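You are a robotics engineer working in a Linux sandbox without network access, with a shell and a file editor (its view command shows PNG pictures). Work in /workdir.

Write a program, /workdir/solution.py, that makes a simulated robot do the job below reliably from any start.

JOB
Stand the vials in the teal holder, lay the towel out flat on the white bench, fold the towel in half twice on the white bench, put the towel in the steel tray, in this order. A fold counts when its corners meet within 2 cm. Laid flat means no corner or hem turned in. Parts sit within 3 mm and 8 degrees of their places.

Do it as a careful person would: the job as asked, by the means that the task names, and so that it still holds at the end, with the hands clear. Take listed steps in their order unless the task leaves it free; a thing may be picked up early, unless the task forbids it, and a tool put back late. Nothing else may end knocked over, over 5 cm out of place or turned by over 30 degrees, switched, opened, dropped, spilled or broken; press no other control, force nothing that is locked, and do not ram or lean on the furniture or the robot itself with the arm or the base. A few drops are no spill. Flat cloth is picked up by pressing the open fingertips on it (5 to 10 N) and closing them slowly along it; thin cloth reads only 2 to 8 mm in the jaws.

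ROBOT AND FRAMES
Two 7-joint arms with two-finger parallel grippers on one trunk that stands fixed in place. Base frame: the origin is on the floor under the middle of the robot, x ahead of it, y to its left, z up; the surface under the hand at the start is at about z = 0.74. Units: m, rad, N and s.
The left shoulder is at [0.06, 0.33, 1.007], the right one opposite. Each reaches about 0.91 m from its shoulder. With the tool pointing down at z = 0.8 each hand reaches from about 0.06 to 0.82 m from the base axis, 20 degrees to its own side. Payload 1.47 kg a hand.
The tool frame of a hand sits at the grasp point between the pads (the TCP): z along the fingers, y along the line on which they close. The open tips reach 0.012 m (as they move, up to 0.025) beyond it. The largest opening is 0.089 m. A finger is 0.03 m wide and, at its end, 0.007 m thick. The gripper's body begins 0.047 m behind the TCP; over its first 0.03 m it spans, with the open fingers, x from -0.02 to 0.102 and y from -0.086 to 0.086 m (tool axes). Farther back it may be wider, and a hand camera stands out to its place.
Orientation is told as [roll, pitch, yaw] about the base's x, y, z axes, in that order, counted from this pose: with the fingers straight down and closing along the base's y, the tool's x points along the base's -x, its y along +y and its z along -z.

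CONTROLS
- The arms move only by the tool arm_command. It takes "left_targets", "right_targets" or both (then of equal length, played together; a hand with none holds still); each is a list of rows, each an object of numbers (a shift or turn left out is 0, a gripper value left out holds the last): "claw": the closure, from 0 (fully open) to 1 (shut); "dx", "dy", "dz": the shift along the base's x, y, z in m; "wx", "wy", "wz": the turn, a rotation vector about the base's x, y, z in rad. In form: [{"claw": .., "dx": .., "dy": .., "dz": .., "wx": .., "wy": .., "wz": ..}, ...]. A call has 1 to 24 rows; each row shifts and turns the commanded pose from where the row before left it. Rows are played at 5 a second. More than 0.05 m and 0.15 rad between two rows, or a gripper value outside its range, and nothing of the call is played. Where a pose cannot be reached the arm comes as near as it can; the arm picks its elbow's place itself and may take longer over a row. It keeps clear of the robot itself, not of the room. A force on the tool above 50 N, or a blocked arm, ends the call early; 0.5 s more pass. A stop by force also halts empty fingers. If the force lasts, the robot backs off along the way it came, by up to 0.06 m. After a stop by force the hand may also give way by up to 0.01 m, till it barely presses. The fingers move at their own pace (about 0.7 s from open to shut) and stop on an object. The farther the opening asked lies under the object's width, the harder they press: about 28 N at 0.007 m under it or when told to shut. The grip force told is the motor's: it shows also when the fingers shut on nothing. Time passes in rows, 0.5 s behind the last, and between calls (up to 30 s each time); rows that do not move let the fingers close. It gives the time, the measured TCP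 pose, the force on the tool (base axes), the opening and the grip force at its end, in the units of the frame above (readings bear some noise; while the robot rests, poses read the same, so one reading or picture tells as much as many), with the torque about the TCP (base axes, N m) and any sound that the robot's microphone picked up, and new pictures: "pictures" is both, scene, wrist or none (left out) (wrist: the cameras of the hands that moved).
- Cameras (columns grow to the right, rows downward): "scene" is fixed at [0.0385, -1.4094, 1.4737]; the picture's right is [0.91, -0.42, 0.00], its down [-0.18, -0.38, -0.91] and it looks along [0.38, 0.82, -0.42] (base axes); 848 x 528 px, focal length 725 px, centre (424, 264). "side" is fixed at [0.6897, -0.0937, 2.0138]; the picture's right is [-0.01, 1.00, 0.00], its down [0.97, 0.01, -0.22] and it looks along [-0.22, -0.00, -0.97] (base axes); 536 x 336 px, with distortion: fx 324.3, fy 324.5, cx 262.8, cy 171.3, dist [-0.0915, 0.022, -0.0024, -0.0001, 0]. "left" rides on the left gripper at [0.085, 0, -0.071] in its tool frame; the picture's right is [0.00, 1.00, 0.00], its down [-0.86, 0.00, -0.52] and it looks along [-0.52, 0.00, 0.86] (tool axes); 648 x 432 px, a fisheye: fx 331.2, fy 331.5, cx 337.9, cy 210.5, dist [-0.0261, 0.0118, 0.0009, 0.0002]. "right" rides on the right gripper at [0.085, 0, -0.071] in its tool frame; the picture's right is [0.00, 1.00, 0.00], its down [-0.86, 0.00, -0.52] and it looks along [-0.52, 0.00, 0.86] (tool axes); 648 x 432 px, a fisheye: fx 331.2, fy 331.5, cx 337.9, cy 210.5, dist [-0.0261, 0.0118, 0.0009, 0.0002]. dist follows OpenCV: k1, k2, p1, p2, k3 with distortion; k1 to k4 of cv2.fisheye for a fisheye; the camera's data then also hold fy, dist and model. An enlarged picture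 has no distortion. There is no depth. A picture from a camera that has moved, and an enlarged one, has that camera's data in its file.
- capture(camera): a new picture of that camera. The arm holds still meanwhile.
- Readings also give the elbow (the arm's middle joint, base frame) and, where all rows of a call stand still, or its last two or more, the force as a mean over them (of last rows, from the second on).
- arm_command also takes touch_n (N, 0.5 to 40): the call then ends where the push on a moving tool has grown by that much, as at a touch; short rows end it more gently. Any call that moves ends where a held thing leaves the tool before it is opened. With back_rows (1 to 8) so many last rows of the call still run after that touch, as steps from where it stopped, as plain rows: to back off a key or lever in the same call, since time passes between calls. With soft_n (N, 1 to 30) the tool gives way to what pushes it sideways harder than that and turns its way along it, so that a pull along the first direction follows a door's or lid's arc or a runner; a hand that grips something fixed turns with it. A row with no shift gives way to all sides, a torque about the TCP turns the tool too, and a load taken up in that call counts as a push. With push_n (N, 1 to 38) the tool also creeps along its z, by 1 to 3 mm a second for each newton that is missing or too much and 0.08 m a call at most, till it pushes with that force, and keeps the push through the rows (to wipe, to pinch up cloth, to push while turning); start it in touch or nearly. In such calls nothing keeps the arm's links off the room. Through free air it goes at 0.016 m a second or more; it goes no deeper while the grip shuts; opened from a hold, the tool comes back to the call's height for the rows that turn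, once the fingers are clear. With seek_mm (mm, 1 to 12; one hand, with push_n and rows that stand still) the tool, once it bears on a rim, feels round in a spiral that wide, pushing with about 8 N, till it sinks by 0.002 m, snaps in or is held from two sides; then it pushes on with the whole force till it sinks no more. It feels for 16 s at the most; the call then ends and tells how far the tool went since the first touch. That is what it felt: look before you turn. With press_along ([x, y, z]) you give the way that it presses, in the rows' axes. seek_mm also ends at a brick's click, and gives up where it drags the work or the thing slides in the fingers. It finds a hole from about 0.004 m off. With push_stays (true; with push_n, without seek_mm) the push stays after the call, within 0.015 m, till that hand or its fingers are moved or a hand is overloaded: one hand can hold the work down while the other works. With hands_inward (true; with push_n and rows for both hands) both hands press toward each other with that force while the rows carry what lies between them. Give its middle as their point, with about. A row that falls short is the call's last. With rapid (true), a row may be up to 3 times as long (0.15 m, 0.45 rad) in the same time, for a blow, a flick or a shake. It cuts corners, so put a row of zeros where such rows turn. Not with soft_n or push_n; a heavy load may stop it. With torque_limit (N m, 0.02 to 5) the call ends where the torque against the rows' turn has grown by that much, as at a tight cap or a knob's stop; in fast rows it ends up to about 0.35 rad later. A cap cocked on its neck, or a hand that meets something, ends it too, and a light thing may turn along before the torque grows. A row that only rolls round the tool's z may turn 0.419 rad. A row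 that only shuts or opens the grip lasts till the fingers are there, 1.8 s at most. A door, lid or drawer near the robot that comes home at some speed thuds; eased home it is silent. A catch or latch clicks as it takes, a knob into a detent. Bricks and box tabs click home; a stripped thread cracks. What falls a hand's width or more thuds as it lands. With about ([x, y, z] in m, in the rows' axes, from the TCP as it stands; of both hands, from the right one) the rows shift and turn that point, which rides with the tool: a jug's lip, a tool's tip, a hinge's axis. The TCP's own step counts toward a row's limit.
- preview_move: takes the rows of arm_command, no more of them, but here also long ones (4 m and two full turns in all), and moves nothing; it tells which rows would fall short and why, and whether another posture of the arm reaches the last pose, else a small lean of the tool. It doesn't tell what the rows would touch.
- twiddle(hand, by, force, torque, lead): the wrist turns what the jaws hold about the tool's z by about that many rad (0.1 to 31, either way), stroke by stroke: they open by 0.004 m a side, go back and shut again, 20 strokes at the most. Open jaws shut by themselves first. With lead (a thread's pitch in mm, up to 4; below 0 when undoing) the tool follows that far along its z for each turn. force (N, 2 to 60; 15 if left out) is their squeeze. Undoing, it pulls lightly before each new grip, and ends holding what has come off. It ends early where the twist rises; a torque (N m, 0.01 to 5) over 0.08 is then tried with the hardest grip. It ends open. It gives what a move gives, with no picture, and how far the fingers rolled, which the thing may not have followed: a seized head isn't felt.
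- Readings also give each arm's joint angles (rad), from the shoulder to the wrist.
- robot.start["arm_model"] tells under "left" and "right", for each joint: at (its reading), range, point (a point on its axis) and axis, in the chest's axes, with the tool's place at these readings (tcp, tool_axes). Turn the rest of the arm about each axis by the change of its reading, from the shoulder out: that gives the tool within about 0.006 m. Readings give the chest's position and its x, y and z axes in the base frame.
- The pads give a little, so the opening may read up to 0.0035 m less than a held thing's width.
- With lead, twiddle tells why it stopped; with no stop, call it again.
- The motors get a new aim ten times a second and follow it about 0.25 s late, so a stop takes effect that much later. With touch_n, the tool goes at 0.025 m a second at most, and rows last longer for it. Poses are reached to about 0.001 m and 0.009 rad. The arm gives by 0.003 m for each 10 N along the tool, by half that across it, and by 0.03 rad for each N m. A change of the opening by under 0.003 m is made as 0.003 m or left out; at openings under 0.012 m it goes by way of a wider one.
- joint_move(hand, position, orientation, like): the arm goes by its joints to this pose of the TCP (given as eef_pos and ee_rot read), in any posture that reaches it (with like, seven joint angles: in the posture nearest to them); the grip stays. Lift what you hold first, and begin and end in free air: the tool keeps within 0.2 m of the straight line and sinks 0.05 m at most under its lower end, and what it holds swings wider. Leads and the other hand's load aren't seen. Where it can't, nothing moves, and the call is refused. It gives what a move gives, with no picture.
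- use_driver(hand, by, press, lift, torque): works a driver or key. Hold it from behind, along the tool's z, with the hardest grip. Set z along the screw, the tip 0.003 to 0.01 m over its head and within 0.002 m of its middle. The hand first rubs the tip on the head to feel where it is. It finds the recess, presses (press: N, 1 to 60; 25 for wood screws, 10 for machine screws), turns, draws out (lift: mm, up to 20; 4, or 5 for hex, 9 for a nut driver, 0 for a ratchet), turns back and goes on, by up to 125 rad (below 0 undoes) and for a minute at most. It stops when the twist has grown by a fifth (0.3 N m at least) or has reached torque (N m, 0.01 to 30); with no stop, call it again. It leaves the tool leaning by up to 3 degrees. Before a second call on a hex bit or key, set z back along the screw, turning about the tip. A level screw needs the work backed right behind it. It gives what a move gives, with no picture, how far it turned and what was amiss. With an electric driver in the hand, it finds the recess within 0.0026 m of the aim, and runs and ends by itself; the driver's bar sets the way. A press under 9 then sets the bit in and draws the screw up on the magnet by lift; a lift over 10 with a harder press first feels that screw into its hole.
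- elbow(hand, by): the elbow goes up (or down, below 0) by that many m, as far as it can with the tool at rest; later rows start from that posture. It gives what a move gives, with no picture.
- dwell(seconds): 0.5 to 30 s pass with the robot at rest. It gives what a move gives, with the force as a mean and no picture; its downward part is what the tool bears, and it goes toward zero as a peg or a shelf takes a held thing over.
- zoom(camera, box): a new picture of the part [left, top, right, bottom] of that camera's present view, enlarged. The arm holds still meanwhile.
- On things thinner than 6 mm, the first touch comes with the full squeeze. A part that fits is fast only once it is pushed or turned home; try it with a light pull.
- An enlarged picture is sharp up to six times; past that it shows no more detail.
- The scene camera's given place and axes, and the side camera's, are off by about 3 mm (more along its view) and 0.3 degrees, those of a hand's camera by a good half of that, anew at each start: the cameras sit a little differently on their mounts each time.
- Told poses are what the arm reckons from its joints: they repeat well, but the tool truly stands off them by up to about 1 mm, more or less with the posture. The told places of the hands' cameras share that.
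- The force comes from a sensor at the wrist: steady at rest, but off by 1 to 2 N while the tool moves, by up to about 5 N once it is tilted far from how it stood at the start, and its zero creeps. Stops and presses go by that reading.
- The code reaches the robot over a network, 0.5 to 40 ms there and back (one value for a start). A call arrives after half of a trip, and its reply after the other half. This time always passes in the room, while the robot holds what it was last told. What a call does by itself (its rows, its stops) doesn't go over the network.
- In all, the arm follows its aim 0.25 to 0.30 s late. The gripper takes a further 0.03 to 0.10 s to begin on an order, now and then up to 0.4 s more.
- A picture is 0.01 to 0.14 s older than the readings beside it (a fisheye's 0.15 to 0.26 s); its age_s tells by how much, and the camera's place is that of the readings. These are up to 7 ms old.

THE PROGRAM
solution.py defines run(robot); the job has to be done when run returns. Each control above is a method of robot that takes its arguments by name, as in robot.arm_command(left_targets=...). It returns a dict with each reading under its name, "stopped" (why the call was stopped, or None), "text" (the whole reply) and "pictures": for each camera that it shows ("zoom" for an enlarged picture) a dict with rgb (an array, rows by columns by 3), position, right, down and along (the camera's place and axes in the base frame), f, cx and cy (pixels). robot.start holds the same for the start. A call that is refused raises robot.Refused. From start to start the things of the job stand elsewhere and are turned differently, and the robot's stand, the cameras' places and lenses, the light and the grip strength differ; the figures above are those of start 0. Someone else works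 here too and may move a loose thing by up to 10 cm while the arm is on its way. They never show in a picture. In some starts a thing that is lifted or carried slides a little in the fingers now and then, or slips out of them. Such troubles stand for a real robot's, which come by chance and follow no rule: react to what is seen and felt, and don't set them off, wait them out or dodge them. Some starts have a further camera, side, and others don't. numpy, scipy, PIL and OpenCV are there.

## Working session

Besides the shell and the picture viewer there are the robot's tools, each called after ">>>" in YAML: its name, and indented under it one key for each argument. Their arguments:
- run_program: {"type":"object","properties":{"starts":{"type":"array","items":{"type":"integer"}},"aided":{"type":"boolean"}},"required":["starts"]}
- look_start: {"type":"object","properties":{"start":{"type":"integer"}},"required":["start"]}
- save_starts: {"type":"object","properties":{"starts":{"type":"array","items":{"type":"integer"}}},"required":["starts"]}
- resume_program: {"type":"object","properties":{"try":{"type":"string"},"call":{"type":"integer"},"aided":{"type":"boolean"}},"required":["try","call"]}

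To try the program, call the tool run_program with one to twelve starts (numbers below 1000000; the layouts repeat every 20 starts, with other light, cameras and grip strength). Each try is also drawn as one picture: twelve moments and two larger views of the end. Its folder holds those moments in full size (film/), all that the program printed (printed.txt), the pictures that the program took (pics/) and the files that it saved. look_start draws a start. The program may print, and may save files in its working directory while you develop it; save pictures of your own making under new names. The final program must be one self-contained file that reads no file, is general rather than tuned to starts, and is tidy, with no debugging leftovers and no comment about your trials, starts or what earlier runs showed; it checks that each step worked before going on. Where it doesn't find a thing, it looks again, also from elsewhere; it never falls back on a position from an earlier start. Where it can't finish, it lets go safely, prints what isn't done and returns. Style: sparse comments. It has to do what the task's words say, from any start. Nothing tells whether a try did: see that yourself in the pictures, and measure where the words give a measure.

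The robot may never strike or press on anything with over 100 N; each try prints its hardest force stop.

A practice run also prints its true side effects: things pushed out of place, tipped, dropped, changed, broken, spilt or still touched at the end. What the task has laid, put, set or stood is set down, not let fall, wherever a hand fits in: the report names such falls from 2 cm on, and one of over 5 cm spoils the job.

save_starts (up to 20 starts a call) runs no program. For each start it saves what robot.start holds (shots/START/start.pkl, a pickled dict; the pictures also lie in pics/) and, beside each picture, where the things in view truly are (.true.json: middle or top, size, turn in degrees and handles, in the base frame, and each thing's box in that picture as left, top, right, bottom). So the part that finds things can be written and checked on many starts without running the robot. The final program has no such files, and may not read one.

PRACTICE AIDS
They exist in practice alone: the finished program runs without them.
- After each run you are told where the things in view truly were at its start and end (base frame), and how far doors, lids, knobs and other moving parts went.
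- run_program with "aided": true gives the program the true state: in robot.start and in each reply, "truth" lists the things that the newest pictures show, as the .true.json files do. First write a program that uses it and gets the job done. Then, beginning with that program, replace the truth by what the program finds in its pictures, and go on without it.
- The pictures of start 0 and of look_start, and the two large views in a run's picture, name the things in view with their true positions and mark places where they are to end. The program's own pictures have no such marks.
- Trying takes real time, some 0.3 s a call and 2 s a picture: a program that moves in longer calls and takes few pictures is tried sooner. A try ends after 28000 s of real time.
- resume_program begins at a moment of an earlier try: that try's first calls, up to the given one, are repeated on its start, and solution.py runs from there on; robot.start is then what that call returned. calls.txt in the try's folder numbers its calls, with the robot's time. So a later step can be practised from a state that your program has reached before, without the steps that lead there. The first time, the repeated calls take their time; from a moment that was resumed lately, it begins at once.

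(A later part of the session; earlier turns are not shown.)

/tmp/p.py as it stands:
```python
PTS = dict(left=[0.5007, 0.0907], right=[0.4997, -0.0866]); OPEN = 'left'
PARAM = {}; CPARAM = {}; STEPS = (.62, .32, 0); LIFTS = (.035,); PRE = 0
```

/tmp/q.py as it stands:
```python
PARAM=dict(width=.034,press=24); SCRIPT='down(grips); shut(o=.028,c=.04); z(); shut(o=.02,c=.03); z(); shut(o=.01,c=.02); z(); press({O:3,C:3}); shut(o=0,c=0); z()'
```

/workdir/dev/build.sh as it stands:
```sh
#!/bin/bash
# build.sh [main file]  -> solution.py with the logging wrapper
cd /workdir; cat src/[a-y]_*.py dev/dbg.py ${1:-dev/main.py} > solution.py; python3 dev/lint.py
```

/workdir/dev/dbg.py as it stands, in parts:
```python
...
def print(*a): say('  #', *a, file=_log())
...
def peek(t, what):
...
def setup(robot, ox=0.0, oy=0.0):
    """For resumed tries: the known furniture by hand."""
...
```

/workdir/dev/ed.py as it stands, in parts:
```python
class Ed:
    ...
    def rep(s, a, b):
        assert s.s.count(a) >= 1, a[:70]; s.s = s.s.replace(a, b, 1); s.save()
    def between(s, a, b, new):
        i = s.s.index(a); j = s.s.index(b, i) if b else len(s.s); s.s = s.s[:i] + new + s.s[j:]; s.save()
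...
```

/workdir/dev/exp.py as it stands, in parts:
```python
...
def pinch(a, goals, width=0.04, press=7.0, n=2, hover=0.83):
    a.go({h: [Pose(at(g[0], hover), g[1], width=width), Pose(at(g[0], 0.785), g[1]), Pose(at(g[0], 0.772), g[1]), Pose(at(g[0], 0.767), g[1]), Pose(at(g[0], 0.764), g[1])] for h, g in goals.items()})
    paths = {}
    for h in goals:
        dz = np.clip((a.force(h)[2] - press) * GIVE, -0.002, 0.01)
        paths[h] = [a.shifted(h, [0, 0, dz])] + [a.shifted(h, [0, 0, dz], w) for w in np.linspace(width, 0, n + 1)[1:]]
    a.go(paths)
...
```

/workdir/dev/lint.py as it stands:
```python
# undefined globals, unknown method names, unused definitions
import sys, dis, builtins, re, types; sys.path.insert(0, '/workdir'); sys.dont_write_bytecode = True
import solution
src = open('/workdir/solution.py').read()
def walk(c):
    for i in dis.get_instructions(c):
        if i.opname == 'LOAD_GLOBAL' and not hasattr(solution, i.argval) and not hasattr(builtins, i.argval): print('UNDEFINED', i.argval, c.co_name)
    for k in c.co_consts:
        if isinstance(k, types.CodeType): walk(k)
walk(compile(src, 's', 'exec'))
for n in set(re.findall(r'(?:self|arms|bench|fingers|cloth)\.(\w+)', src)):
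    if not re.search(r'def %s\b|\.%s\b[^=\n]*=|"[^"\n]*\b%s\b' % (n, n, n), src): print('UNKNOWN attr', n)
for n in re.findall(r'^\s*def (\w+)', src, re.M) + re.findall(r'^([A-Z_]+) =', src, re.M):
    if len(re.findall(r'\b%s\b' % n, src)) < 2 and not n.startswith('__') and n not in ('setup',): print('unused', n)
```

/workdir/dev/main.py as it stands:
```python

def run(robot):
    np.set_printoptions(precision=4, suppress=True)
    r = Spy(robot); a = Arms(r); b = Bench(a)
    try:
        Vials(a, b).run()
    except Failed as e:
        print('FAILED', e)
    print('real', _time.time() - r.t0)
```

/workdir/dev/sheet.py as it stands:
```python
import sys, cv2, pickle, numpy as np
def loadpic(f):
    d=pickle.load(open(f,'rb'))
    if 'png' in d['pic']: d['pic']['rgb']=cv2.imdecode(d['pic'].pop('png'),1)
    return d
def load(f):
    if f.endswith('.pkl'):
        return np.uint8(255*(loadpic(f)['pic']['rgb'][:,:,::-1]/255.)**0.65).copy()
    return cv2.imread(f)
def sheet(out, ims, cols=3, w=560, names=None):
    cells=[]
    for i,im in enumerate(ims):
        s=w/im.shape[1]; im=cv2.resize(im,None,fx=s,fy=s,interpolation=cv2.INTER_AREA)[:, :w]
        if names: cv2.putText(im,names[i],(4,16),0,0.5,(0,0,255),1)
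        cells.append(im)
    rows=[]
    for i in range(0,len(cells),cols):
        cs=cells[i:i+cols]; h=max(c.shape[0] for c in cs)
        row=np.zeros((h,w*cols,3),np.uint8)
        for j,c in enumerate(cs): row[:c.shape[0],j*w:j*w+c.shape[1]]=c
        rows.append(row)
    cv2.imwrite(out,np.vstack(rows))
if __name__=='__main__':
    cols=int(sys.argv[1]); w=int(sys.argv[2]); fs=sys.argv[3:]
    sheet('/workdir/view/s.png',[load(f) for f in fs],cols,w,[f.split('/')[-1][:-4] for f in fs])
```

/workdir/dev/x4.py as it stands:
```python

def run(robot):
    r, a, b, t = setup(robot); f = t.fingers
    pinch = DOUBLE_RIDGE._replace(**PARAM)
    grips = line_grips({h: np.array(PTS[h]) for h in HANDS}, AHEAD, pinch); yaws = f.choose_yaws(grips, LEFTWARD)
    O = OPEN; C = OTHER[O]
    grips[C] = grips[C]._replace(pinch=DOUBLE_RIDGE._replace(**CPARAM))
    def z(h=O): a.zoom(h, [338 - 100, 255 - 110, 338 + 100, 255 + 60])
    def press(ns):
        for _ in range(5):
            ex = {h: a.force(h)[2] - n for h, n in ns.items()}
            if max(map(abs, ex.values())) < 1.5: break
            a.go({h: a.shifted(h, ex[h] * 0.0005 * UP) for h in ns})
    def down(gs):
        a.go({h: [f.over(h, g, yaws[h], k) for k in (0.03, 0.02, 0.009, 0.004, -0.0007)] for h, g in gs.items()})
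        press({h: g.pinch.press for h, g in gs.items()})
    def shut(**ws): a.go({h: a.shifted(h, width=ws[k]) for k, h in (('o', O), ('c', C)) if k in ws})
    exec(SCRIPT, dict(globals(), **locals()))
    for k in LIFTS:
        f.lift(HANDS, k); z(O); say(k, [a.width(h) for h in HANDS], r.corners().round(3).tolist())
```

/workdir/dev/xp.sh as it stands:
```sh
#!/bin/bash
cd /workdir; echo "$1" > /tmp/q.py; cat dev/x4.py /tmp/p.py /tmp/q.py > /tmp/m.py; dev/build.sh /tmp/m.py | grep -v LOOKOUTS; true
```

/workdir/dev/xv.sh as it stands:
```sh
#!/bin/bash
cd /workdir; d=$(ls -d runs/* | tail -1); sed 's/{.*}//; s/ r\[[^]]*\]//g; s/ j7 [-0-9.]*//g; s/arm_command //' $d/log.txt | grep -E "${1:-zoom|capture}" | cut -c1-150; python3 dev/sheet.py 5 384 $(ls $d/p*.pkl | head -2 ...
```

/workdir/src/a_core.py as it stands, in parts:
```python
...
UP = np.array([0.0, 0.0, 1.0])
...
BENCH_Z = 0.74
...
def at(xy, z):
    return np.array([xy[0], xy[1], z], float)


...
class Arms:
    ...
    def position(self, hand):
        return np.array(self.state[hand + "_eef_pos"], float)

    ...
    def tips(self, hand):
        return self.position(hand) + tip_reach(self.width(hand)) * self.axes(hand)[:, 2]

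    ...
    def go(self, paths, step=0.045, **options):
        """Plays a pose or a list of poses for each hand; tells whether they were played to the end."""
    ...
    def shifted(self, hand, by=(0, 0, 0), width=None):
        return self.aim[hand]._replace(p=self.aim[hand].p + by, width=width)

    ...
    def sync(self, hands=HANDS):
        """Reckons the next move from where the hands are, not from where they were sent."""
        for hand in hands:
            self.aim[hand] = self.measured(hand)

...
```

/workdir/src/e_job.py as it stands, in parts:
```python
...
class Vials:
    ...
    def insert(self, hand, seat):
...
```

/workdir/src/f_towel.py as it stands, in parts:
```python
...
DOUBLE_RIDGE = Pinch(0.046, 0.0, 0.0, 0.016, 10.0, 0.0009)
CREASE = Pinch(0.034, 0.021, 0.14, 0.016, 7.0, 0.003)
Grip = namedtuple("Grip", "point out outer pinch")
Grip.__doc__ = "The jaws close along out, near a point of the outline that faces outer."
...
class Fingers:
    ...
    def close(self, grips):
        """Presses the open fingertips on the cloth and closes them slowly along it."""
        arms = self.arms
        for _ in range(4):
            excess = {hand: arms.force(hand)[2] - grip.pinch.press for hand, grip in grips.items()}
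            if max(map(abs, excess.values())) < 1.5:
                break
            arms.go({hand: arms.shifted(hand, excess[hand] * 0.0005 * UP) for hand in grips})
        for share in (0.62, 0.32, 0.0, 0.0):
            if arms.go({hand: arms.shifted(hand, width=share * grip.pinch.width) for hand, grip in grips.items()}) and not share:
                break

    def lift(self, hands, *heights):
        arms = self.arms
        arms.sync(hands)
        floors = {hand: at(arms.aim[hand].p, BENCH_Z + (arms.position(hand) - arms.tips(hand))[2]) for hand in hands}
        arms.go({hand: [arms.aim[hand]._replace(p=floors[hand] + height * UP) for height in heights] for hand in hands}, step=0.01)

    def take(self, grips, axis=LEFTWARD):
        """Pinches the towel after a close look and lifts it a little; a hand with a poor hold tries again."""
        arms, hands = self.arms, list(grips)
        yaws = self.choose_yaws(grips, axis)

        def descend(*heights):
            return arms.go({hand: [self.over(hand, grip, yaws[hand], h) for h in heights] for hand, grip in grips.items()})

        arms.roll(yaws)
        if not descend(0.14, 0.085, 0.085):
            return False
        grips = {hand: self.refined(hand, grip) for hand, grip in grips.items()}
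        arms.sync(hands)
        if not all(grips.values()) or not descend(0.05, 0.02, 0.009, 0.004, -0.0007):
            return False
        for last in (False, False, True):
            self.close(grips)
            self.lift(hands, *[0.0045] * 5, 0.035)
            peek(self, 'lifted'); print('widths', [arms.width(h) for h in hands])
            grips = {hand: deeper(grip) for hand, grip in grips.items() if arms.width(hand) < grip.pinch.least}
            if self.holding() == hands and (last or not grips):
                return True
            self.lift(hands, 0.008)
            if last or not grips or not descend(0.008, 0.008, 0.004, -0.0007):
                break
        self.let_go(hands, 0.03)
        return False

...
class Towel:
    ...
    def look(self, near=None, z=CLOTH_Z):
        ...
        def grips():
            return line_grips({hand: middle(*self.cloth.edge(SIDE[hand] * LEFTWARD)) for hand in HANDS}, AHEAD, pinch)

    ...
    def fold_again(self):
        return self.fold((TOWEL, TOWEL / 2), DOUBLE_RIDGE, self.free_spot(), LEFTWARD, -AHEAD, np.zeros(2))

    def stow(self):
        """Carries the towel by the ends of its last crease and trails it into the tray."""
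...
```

```bash
cd /workdir && dev/xv.sh .
```

```text
1 5s t=141.0 L n6 [0.5015,0.0742,0.7673] F[-1.1,0.8,5.5] w0.0336 g0 R n6 [0.5011,-0.0701,0.766] F[-1.1,-0.6,6.7] w0.0461 g1 
2 5s t=141.7 L n1 [0.5036,0.073,0.7668] F[-3.5,2.0,20.5] w0.0348 g3 R n1 [0.5011,-0.0701,0.7659] F[-1.4,-1.0,9.1] w0.0464 g1 
3 5s t=142.5 L n1 [0.5044,0.073,0.7667] F[-4.4,2.5,24.2] w0.0351 g4 R n1 [0.5011,-0.0701,0.7659] F[-1.3,-1.2,9.2] w0.0464 g0 
4 9s t=143.8 L n1 [0.5046,0.0719,0.7674] F[-3.7,1.7,24.7] w0.0261 g2 R n1 [0.5024,-0.0696,0.7669] F[-0.7,-0.7,10.0] w0.0371 g2 
5 zoom 3s  [[0.677,0.091,0.75],[0.335,0.092,0.746],[0.331,0.091,0.741],[0.675,0.091,0.745]] open 0.49 top 0.751
6 6s t=144.9 L n1 [0.5054,0.0718,0.7672] F[-2.5,1.1,23.4] w0.0171 g4 R n1 [0.5017,-0.0691,0.7675] F[-1.1,-0.7,12.4] w0.0275 g1 
7 zoom 2s  [[0.675,0.088,0.75],[0.34,0.092,0.746],[0.335,0.091,0.741],[0.673,0.088,0.745]] open 0.48 top 0.758
8 10s t=146.5 L n1 [0.5055,0.071,0.7676] F[-2.3,-0.3,22.1] w0.0075 g3 R n1 [0.5025,-0.0689,0.7676] F[-0.7,-0.1,11.5] w0.0177 g1 
9 zoom 2s  [[0.67,0.089,0.75],[0.345,0.091,0.747],[0.341,0.091,0.741],[0.668,0.089,0.744]] open 0.47 top 0.76
10 4s t=147.4 L n1 [0.5031,0.0725,0.7675] F[1.1,-1.7,7.5] w0.0067 g0 R n1 [0.5016,-0.0694,0.7678] F[0.8,0.9,5.2] w0.0171 g0 
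11 4s t=148.2 L n1 [0.5023,0.0732,0.7676] F[0.7,-1.2,4.3] w0.0067 g0 R n1 [0.501,-0.07,0.7678] F[0.2,0.9,3.6] w0.0168 g1 
12 9s t=149.5 L n1 [0.5021,0.0741,0.7674] F[0.7,-0.9,4.4] w0.0023 g25 R n1 [0.5009,-0.0702,0.7675] F[0.2,0.6,3.7] w0.0041 g21 
13 zoom 2s  [[0.665,0.087,0.751],[0.343,0.091,0.746],[0.339,0.09,0.741],[0.666,0.086,0.744]] open 0.47 top 0.761
14 16s t=151.0 L n4 [0.5005,0.0751,0.7977] F[-0.1,0.0,-0.2] w0.0023 g25 R n4 [0.5003,-0.0714,0.7987] F[0.1,0.1,-0.2] w0.0041 g20 
15 zoom 2s  [[0.655,0.089,0.752],[0.344,0.089,0.746],[0.34,0.088,0.741],[0.661,0.086,0.744]] open 0.45 top 0.788
```

View /workdir/view/s.png

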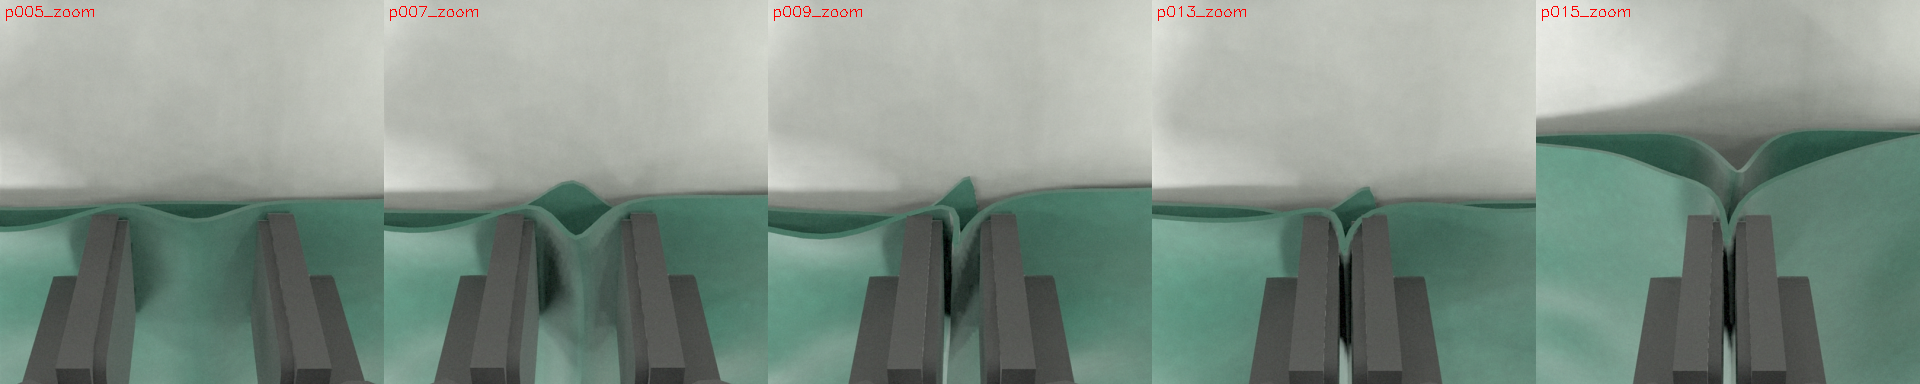

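```bash
cd /workdir && dev/xp.sh "SCRIPT='''
down(grips); shut(o=.028,c=.028); z(); shut(c=.015)
a.go({O:a.shifted(O,.006*UP)}); press({C:3}); shut(c=0); z()
f.lift([C],.04); z(); f.lift([C],.008); z()
g=grips[O]._replace(pinch=pinch._replace(width=.04,press=8))
a.go({O:[f.over(O,g,yaws[O],k) for k in (.007,.007,.004,-.0007)]}); press({O:8}); z(); shut(o=.028); z(); shut(o=.016); z(); press({O:2}); shut(o=0); z()
'''"
```

```text
(no output)
```

>>> resume_program:
  try: "028_start228"
  call: 82
  aided: true

```text
start 228: the program ran to its end; ended at 164 s after 27 calls; force stops 0; side effects: ac towel is still touched; picture: runs/041_start228/film.png
truly, at the start (base frame, m): spore vial middle [0.261, 0.24, 0.774], turned -90.0 degrees; spore vial middle [0.261, 0.195, 0.774], turned -90.0 degrees; spore vial middle [0.261, 0.15, 0.774], turned -90.0 degrees; towel middle [0.473, 0.19, 0.761], its own corners [[0.473, 0.168, 0.741], [0.423, 0.067, 0.75], [0.546, 0.221, 0.741], [0.496, 0.336, 0.741]], 24% lying open; white bench top [0.543, -0.105, 0.74], turned -90.0 degrees; tray top [0.427, -0.415, 0.744], turned -90.0 degrees; steel tray middle [0.409, -0.415, 0.76], turned -90.0 degrees
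truly, at the end (base frame, m): spore vial middle [0.261, 0.24, 0.774], turned -90.0 degrees; spore vial middle [0.261, 0.195, 0.774], turned -90.0 degrees; spore vial middle [0.261, 0.15, 0.774], turned -90.0 degrees; towel middle [0.501, 0.006, 0.749], its own corners [[0.655, 0.089, 0.751], [0.353, 0.096, 0.746], [0.347, 0.095, 0.741], [0.654, 0.09, 0.745]], 44% lying open; white bench top [0.543, -0.105, 0.74], turned -90.0 degrees; tray top [0.427, -0.415, 0.744], turned -90.0 degrees; steel tray middle [0.409, -0.415, 0.76], turned -90.0 degrees; measuring flask middle [0.809, 0.295, 0.845], turned -80.0 degrees
0.035 [0.0023, 0.0041] [[0.655, 0.089, 0.751], [0.353, 0.096, 0.746], [0.347, 0.095, 0.741], [0.654, 0.09, 0.745]]
```

```bash
cd /workdir && dev/xv.sh
```

```text
4 zoom 2s  [[0.672,0.092,0.751],[0.336,0.088,0.746],[0.332,0.087,0.741],[0.67,0.092,0.745]] open 0.49 top 0.757
10 zoom 2s  [[0.669,0.083,0.75],[0.335,0.083,0.746],[0.332,0.082,0.741],[0.668,0.083,0.745]] open 0.48 top 0.758
12 zoom 2s  [[0.667,0.077,0.75],[0.336,0.079,0.746],[0.332,0.078,0.741],[0.666,0.077,0.745]] open 0.46 top 0.792
14 zoom 2s  [[0.669,0.081,0.75],[0.335,0.083,0.746],[0.331,0.082,0.741],[0.668,0.081,0.745]] open 0.47 top 0.761
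17 zoom 2s  [[0.671,0.081,0.75],[0.33,0.082,0.746],[0.327,0.081,0.741],[0.67,0.08,0.745]] open 0.48 top 0.761
19 zoom 3s  [[0.668,0.083,0.751],[0.338,0.088,0.746],[0.333,0.087,0.741],[0.667,0.083,0.745]] open 0.47 top 0.761
21 zoom 2s  [[0.663,0.089,0.75],[0.345,0.094,0.746],[0.34,0.093,0.741],[0.662,0.089,0.745]] open 0.47 top 0.761
25 zoom 2s  [[0.66,0.092,0.75],[0.349,0.098,0.746],[0.343,0.097,0.741],[0.66,0.092,0.744]] open 0.46 top 0.761
27 zoom 2s  [[0.655,0.089,0.751],[0.353,0.096,0.746],[0.347,0.095,0.741],[0.654,0.09,0.745]] open 0.44 top 0.79
```

View /workdir/view/s.png

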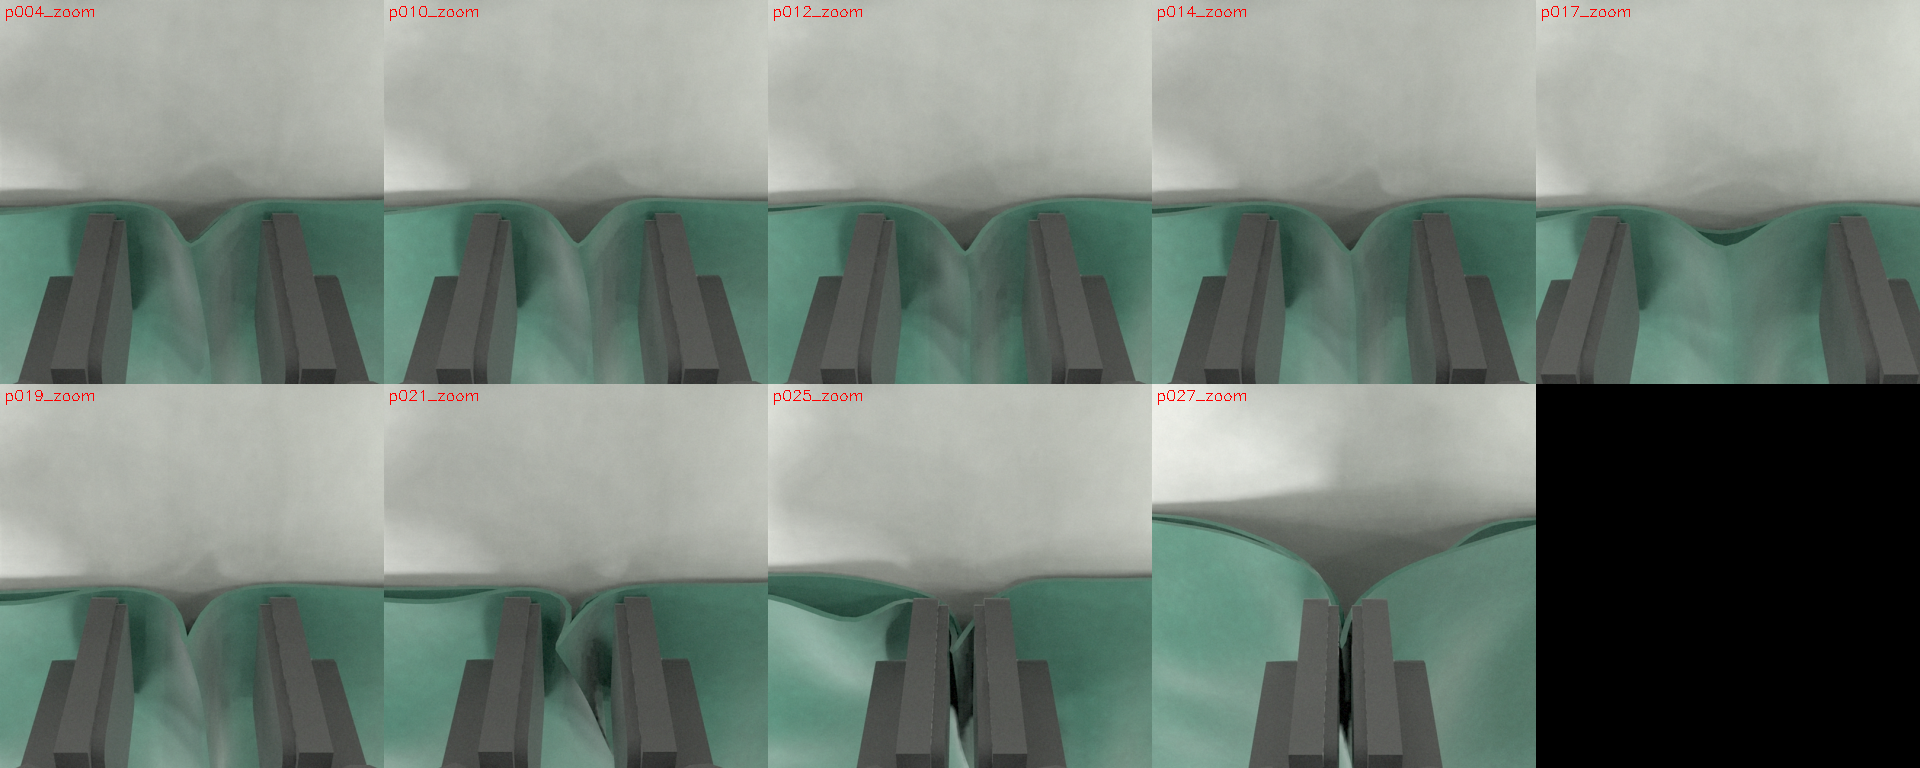

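```bash
cd /workdir && dev/xp.sh "SCRIPT='''
down(grips); shut(o=.038,c=.038); shut(o=.029,c=.029); z()
a.go({h:a.shifted(h,.0065*UP) for h in HANDS}); z(); shut(o=.018,c=.018); z(); shut(o=.01,c=.01); z(); z(C); shut(o=0,c=0); z(); z(C)
'''"
```

```text
(no output)
```

>>> resume_program:
  try: "028_start228"
  call: 82
  aided: true

```text
start 228: the program ran to its end; ended at 150 s after 17 calls; force stops 0; side effects: ac towel is still touched; picture: runs/042_start228/film.png
truly, at the start (base frame, m): spore vial middle [0.261, 0.24, 0.774], turned -90.0 degrees; spore vial middle [0.261, 0.195, 0.774], turned -90.0 degrees; spore vial middle [0.261, 0.15, 0.774], turned -90.0 degrees; towel middle [0.473, 0.19, 0.761], its own corners [[0.473, 0.168, 0.741], [0.423, 0.067, 0.75], [0.546, 0.221, 0.741], [0.496, 0.336, 0.741]], 24% lying open; white bench top [0.543, -0.105, 0.74], turned -90.0 degrees; tray top [0.427, -0.415, 0.744], turned -90.0 degrees; steel tray middle [0.409, -0.415, 0.76], turned -90.0 degrees
truly, at the end (base frame, m): spore vial middle [0.261, 0.24, 0.774], turned -90.0 degrees; spore vial middle [0.261, 0.195, 0.774], turned -90.0 degrees; spore vial middle [0.261, 0.15, 0.774], turned -90.0 degrees; towel middle [0.5, 0.005, 0.749], its own corners [[0.655, 0.089, 0.751], [0.347, 0.09, 0.746], [0.341, 0.088, 0.741], [0.654, 0.089, 0.745]], 45% lying open; white bench top [0.543, -0.105, 0.74], turned -90.0 degrees; tray top [0.427, -0.415, 0.744], turned -90.0 degrees; steel tray middle [0.409, -0.415, 0.76], turned -90.0 degrees; measuring flask middle [0.809, 0.295, 0.845], turned -80.0 degrees
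0.035 [0.0023, 0.0041] [[0.655, 0.089, 0.751], [0.347, 0.09, 0.746], [0.341, 0.088, 0.741], [0.654, 0.089, 0.745]]
```

```bash
cd /workdir && dev/xv.sh .
```

```text
1 4s t=141.0 L n6 [0.5019,0.0743,0.7661] F[-1.2,0.6,5.8] w0.0461 g0 R n6 [0.5007,-0.0704,0.766] F[-0.9,-1.3,6.9] w0.0461 g1 
2 3s t=141.7 L n1 [0.502,0.0743,0.7659] F[-1.5,0.8,8.6] w0.0464 g2 R n1 [0.5008,-0.0704,0.7659] F[-1.5,-1.1,10.1] w0.0464 g2 
3 6s t=143.2 L n1 [0.5031,0.0738,0.7669] F[-1.1,0.2,10.1] w0.0371 g2 R n1 [0.5014,-0.0695,0.7667] F[-0.6,-0.5,11.2] w0.0371 g2 
4 5s t=144.2 L n1 [0.5035,0.0734,0.7673] F[-0.3,0.6,11.1] w0.0275 g2 R n1 [0.5019,-0.0695,0.7676] F[-0.5,-0.2,11.4] w0.0281 g2 
5 zoom 2s  [[0.672,0.09,0.751],[0.336,0.09,0.746],[0.332,0.089,0.741],[0.67,0.09,0.745]] open 0.49 top 0.757
6 4s t=145.1 L n1 [0.5013,0.0747,0.7679] F[0.4,-0.6,2.8] w0.0273 g0 R n1 [0.5,-0.0714,0.7678] F[0.3,0.4,1.6] w0.0273 g0 
7 zoom 2s  [[0.669,0.091,0.751],[0.336,0.09,0.746],[0.332,0.089,0.741],[0.668,0.091,0.745]] open 0.49 top 0.756
8 6s t=146.1 L n1 [0.5011,0.0745,0.7681] F[-0.2,-0.9,2.6] w0.0171 g1 R n1 [0.5,-0.0714,0.7681] F[0.0,0.2,1.5] w0.0177 g1 
9 zoom 2s  [[0.664,0.091,0.75],[0.338,0.09,0.746],[0.335,0.089,0.741],[0.662,0.09,0.745]] open 0.48 top 0.758
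10 6s t=147.2 L n1 [0.501,0.0743,0.7679] F[-0.4,-0.2,2.8] w0.0067 g1 R n1 [0.5002,-0.0713,0.7677] F[0.4,0.2,2.0] w0.0072 g0 
11 zoom 2s  [[0.662,0.091,0.751],[0.342,0.092,0.746],[0.337,0.091,0.741],[0.66,0.091,0.745]] open 0.47 top 0.759
12 zoom 2s  [[0.662,0.091,0.751],[0.342,0.092,0.746],[0.337,0.091,0.741],[0.66,0.091,0.745]] open 0.47 top 0.759
13 11s t=148.3 L n1 [0.5014,0.0748,0.7681] F[0.1,-0.7,2.9] w0.0023 g24 R n1 [0.4999,-0.0713,0.7678] F[-0.6,0.3,1.0] w0.0041 g26 
14 zoom 2s  [[0.662,0.091,0.75],[0.342,0.092,0.746],[0.337,0.091,0.741],[0.66,0.091,0.744]] open 0.47 top 0.76
15 zoom 3s  [[0.662,0.091,0.75],[0.342,0.092,0.746],[0.337,0.091,0.741],[0.66,0.091,0.744]] open 0.47 top 0.76
16 17s t=149.9 L n4 [0.5005,0.0752,0.8001] F[0.1,-0.4,0.0] w0.0023 g23 R n4 [0.4998,-0.0714,0.7996] F[0.2,0.5,0.4] w0.0041 g26 
17 zoom 2s  [[0.655,0.089,0.751],[0.347,0.09,0.746],[0.341,0.088,0.741],[0.654,0.089,0.745]] open 0.45 top 0.791
```

View /workdir/view/s.png

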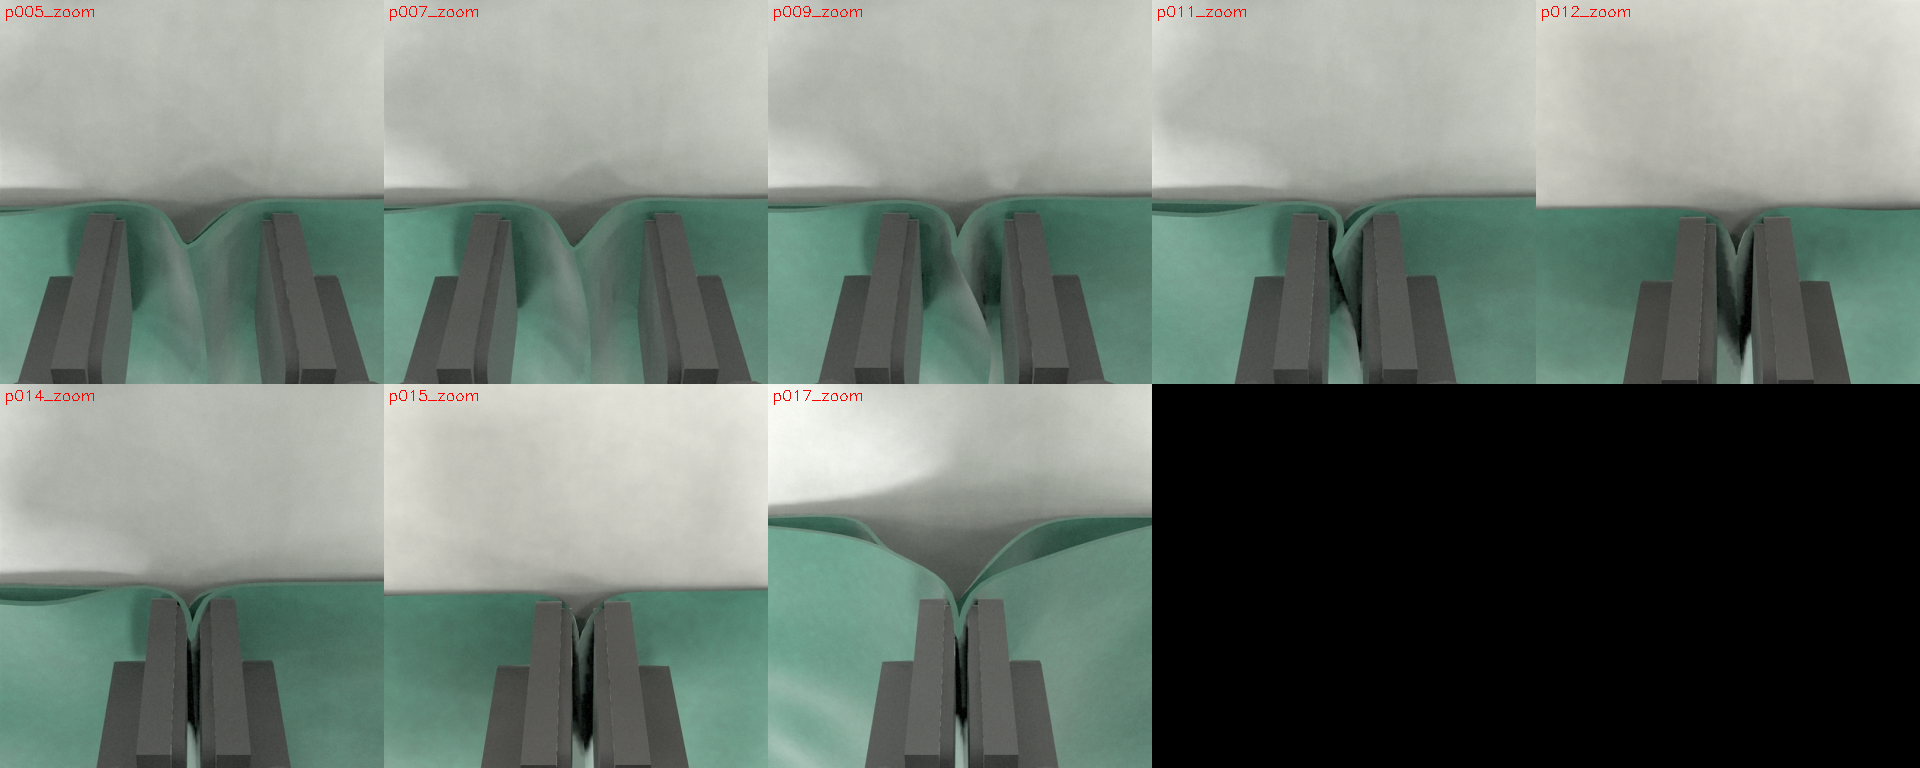

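```bash
cd /workdir && dev/xp.sh "SCRIPT='''
down(grips); shut(o=.028,c=.028); shut(c=.015)
a.go({O:a.shifted(O,.01*UP)}); shut(c=0); f.lift([O],.0045); z()
f.lift([C],.04); z(); shut(o=.018); z(); shut(o=.01); z(); shut(o=0); z()
'''"
```

```text
(no output)
```

>>> resume_program:
  try: "028_start228"
  call: 82
  aided: true

```text
start 228: the program ran to its end; ended at 162 s after 18 calls; force stops 0; side effects: ac towel is still touched; picture: runs/043_start228/film.png
truly, at the start (base frame, m): spore vial middle [0.261, 0.24, 0.774], turned -90.0 degrees; spore vial middle [0.261, 0.195, 0.774], turned -90.0 degrees; spore vial middle [0.261, 0.15, 0.774], turned -90.0 degrees; towel middle [0.473, 0.19, 0.761], its own corners [[0.473, 0.168, 0.741], [0.423, 0.067, 0.75], [0.546, 0.221, 0.741], [0.496, 0.336, 0.741]], 24% lying open; white bench top [0.543, -0.105, 0.74], turned -90.0 degrees; tray top [0.427, -0.415, 0.744], turned -90.0 degrees; steel tray middle [0.409, -0.415, 0.76], turned -90.0 degrees
truly, at the end (base frame, m): spore vial middle [0.261, 0.24, 0.774], turned -90.0 degrees; spore vial middle [0.261, 0.195, 0.774], turned -90.0 degrees; spore vial middle [0.261, 0.15, 0.774], turned -90.0 degrees; towel middle [0.502, 0.001, 0.748], its own corners [[0.657, 0.078, 0.751], [0.354, 0.088, 0.746], [0.349, 0.087, 0.741], [0.657, 0.078, 0.745]], 43% lying open; white bench top [0.543, -0.105, 0.74], turned -90.0 degrees; tray top [0.427, -0.415, 0.744], turned -90.0 degrees; steel tray middle [0.409, -0.415, 0.76], turned -90.0 degrees; measuring flask middle [0.809, 0.295, 0.845], turned -80.0 degrees
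0.035 [0.0043, 0.0055] [[0.657, 0.078, 0.751], [0.354, 0.088, 0.746], [0.349, 0.087, 0.741], [0.657, 0.078, 0.745]]
```

```bash
cd /workdir && dev/xv.sh . | tail -14
```

```text
5 4s t=145.0 L n1 [0.5001,0.0749,0.7704] F[0.0,-0.2,0.2] w0.0267 g0 
6 44s t=150.6 R n1 [0.5032,-0.0692,0.7673] F[0.8,0.1,11.1] w0.0061 g6 
7 8s t=151.3 L n1 [0.5009,0.0746,0.7698] F[-0.1,-0.2,0.1] w0.0267 g0 
8 zoom 2s  [[0.671,0.086,0.75],[0.335,0.082,0.746],[0.331,0.082,0.741],[0.669,0.085,0.745]] open 0.48 top 0.759
9 15s t=153.0 R n5 [0.4996,-0.071,0.8016] F[0.1,0.4,0.2] w0.0061 g5 
10 zoom 2s  [[0.67,0.072,0.75],[0.335,0.08,0.746],[0.332,0.079,0.741],[0.668,0.072,0.745]] open 0.47 top 0.788
11 49s t=158.7 L n1 [0.5008,0.0746,0.7698] F[0.1,-0.3,0.3] w0.0168 g0 
12 zoom 3s  [[0.668,0.071,0.751],[0.339,0.081,0.746],[0.335,0.08,0.741],[0.667,0.071,0.746]] open 0.46 top 0.791
13 9s t=159.8 L n1 [0.5009,0.0745,0.7702] F[0.0,-0.2,1.2] w0.0084 g2 
14 zoom 2s  [[0.666,0.071,0.751],[0.342,0.082,0.746],[0.338,0.081,0.741],[0.666,0.072,0.745]] open 0.46 top 0.791
15 5s t=160.8 L n1 [0.5012,0.0745,0.7714] F[0.0,-0.4,3.5] w0.0049 g22 
16 zoom 2s  [[0.665,0.072,0.751],[0.343,0.082,0.746],[0.338,0.081,0.741],[0.665,0.072,0.744]] open 0.46 top 0.791
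17 11s t=162.1 L n3 [0.5004,0.0755,0.799] F[-0.1,-0.1,0.1] w0.0043 g20 R n3 [0.4994,-0.0709,0.8001] F[0.0,-0.2,0.2] w0.0055 g4 
18 zoom 2s  [[0.657,0.078,0.751],[0.354,0.088,0.746],[0.349,0.087,0.741],[0.657,0.078,0.745]] open 0.43 top 0.79
```

View /workdir/view/s.png

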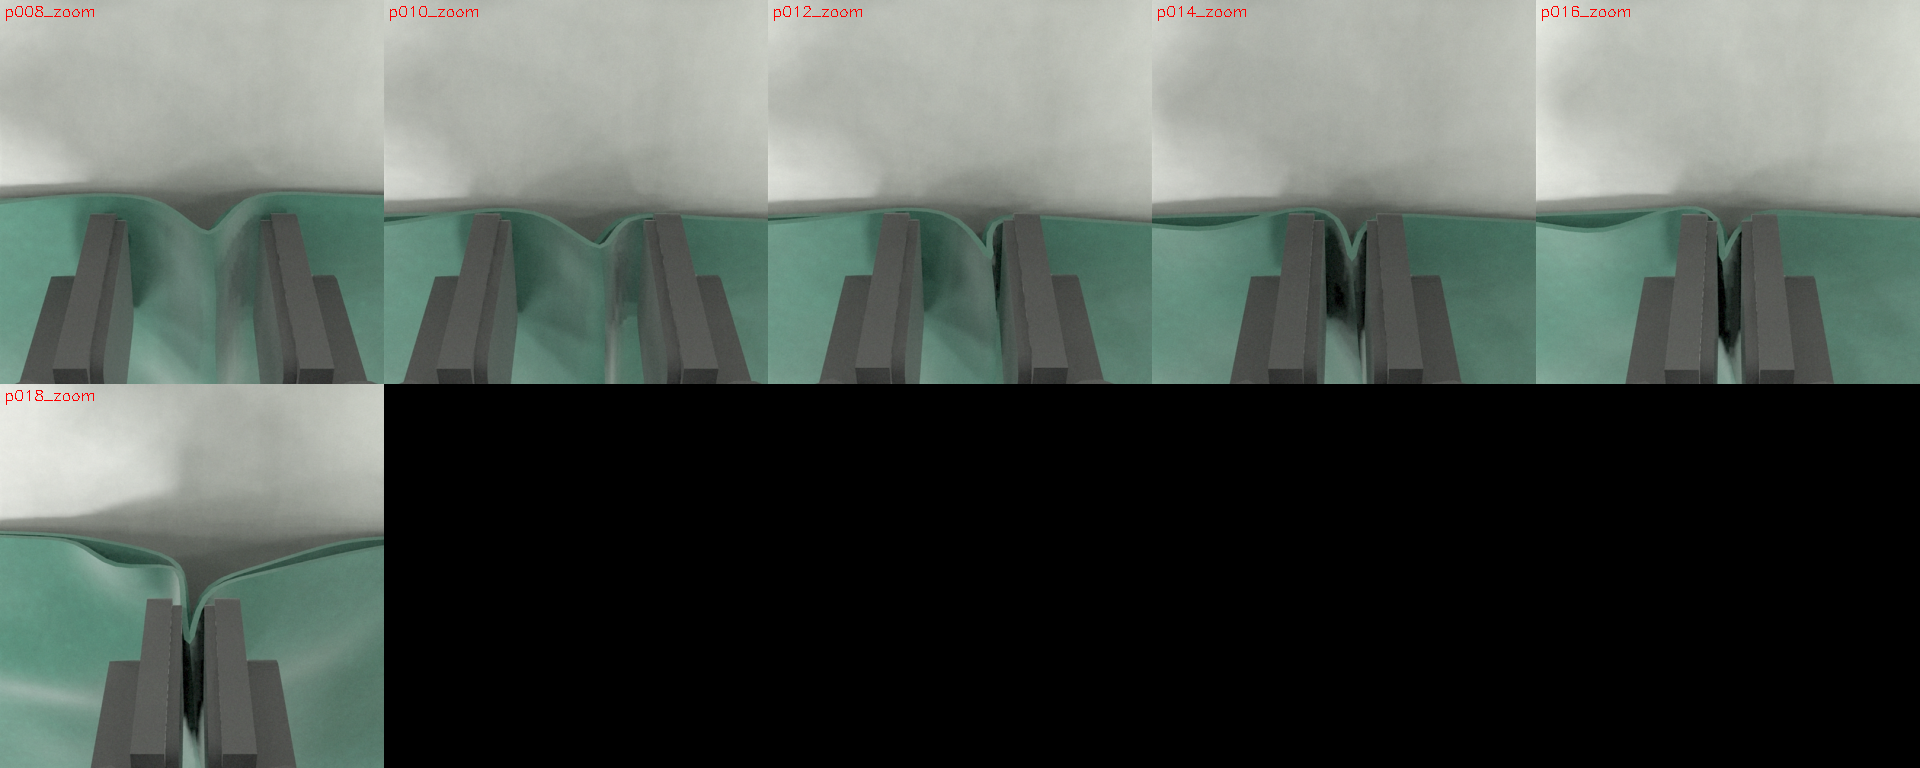

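```bash
cd /workdir
cat dev/ed.py; python3 - <<'E'
import sys; sys.path.insert(0,'dev')
from ed import Ed
e=Ed('src/f_towel.py')
e.rep('''        for share in (0.62, 0.32, 0.0, 0.0):
            if arms.go({hand: arms.shifted(hand, width=share * grip.pinch.width) for hand, grip in grips.items()}) and not share:
                break
''','''        for share in (0.62, 0.32, 0.0, 0.0):
            if arms.go({hand: arms.shifted(hand, width=share * grip.pinch.width) for hand, grip in grips.items()}) and not share:
                break
            # pressed on any farther, a ridge of two layers twists and falls over
            eased = [hand for hand, grip in grips.items() if grip.pinch is DOUBLE_RIDGE and share > 0.5]
            if eased:
                arms.go({hand: arms.aim[hand]._replace(p=self.floor(hand) + EASE * UP) for hand in eased})
                peek(self, 'eased')

    def floor(self, hand):
        """Where the hand would be with its fingertips on the bench."""
        return at(self.arms.aim[hand].p, BENCH_Z + (self.arms.position(hand) - self.arms.tips(hand))[2])
''')
e.between('    def lift(self, hands, *heights):','    def take(','''    def lift(self, hands, height):
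        self.arms.sync(hands)
        self.arms.go({hand: self.arms.aim[hand]._replace(p=self.floor(hand) + height * UP) for hand in hands}, step=0.01)

''')
e.rep('self.lift(hands, *[0.0045] * 5, 0.035)','self.lift(hands, 0.035)')
e.rep('Grip = namedtuple(','EASE = 0.0055\nGrip = namedtuple(')
E
grep -n "def lift" -A6 src/f_towel.py
cat > dev/x5.py <<'E'

def run(robot):
    global PEEK
    PEEK = ('eased', 'lifted', 'hang', 'lying')
    r, a, b, t = setup(robot, *OFF)
    t.look(); print('== fold_again')
    if t.fold_again() and STOW: print('== stow'); t.stow()
OFF = (0, 0); STOW = True
E
dev/build.sh dev/x5.py
```

```text
class Ed:
    def __init__(s, p): s.p = '/workdir/' + p; s.s = open(s.p).read()
    def rep(s, a, b):
        assert s.s.count(a) >= 1, a[:70]; s.s = s.s.replace(a, b, 1); s.save()
    def between(s, a, b, new):
        i = s.s.index(a); j = s.s.index(b, i) if b else len(s.s); s.s = s.s[:i] + new + s.s[j:]; s.save()
    def save(s): open(s.p, 'w').write(s.s)
136:    def lift(self, hands, height):
137-        self.arms.sync(hands)
138-        self.arms.go({hand: self.arms.aim[hand]._replace(p=self.floor(hand) + height * UP) for hand in hands}, step=0.01)
139-
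140-    def take(self, grips, axis=LEFTWARD):
141-        """Pinches the towel after a close look and lifts it a little; a hand with a poor hold tries again."""
142-        arms, hands = self.arms, list(grips)
UNKNOWN attr LOOKOUTS
```

```bash
cd /workdir && sed -i 's/^EASE = .*/EASE = 0.005/' src/f_towel.py && dev/build.sh dev/x5.py
```

```text
UNKNOWN attr LOOKOUTS
```

>>> resume_program:
  try: "028_start228"
  call: 82
  aided: true

```text
start 228: the program ran to its end; ended at 222 s after 53 calls; force stops 0; side effects: none; picture: runs/044_start228/film.png
truly, at the start (base frame, m): spore vial middle [0.261, 0.24, 0.774], turned -90.0 degrees; spore vial middle [0.261, 0.195, 0.774], turned -90.0 degrees; spore vial middle [0.261, 0.15, 0.774], turned -90.0 degrees; towel middle [0.473, 0.19, 0.761], its own corners [[0.473, 0.168, 0.741], [0.423, 0.067, 0.75], [0.546, 0.221, 0.741], [0.496, 0.336, 0.741]], 24% lying open; white bench top [0.543, -0.105, 0.74], turned -90.0 degrees; tray top [0.427, -0.415, 0.744], turned -90.0 degrees; steel tray middle [0.409, -0.415, 0.76], turned -90.0 degrees
truly, at the end (base frame, m): spore vial middle [0.261, 0.24, 0.774], turned -90.0 degrees; spore vial middle [0.261, 0.195, 0.774], turned -90.0 degrees; spore vial middle [0.261, 0.15, 0.774], turned -90.0 degrees; towel middle [0.413, -0.408, 0.748], its own corners [[0.489, -0.317, 0.759], [0.462, -0.331, 0.745], [0.498, -0.322, 0.745], [0.498, -0.32, 0.752]], 26% lying open; white bench top [0.543, -0.105, 0.74], turned -90.0 degrees; tray top [0.427, -0.415, 0.744], turned -90.0 degrees; steel tray middle [0.409, -0.415, 0.76], turned -90.0 degrees
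```

```bash
cd /workdir && d=$(ls -d runs/* | tail -1); python3 dev/sum.py $d; python3 dev/packs.py $d; python3 dev/sheet.py 5 384 $(ls $d/p*zoom.pkl | head -15)
```

```text
228: 0.50/m4 |again w4.1,4.1 0.25/m7/D38 |stow w4.3,4.9 0.25/m6/D38
044:228 again w 4.1,4.1 sides [179 184 181 176] rag 5 miss 7 D 38 [[7,-27,10,9],[2,-6,2,2],[12,0,0,7]]
044:228 stow w 4.3,4.9 sides [184 179 180 180] rag 3 miss 6 D 38 [[2,-25,11,11],[6,-8,0,2],[14,0,0,7]]
```

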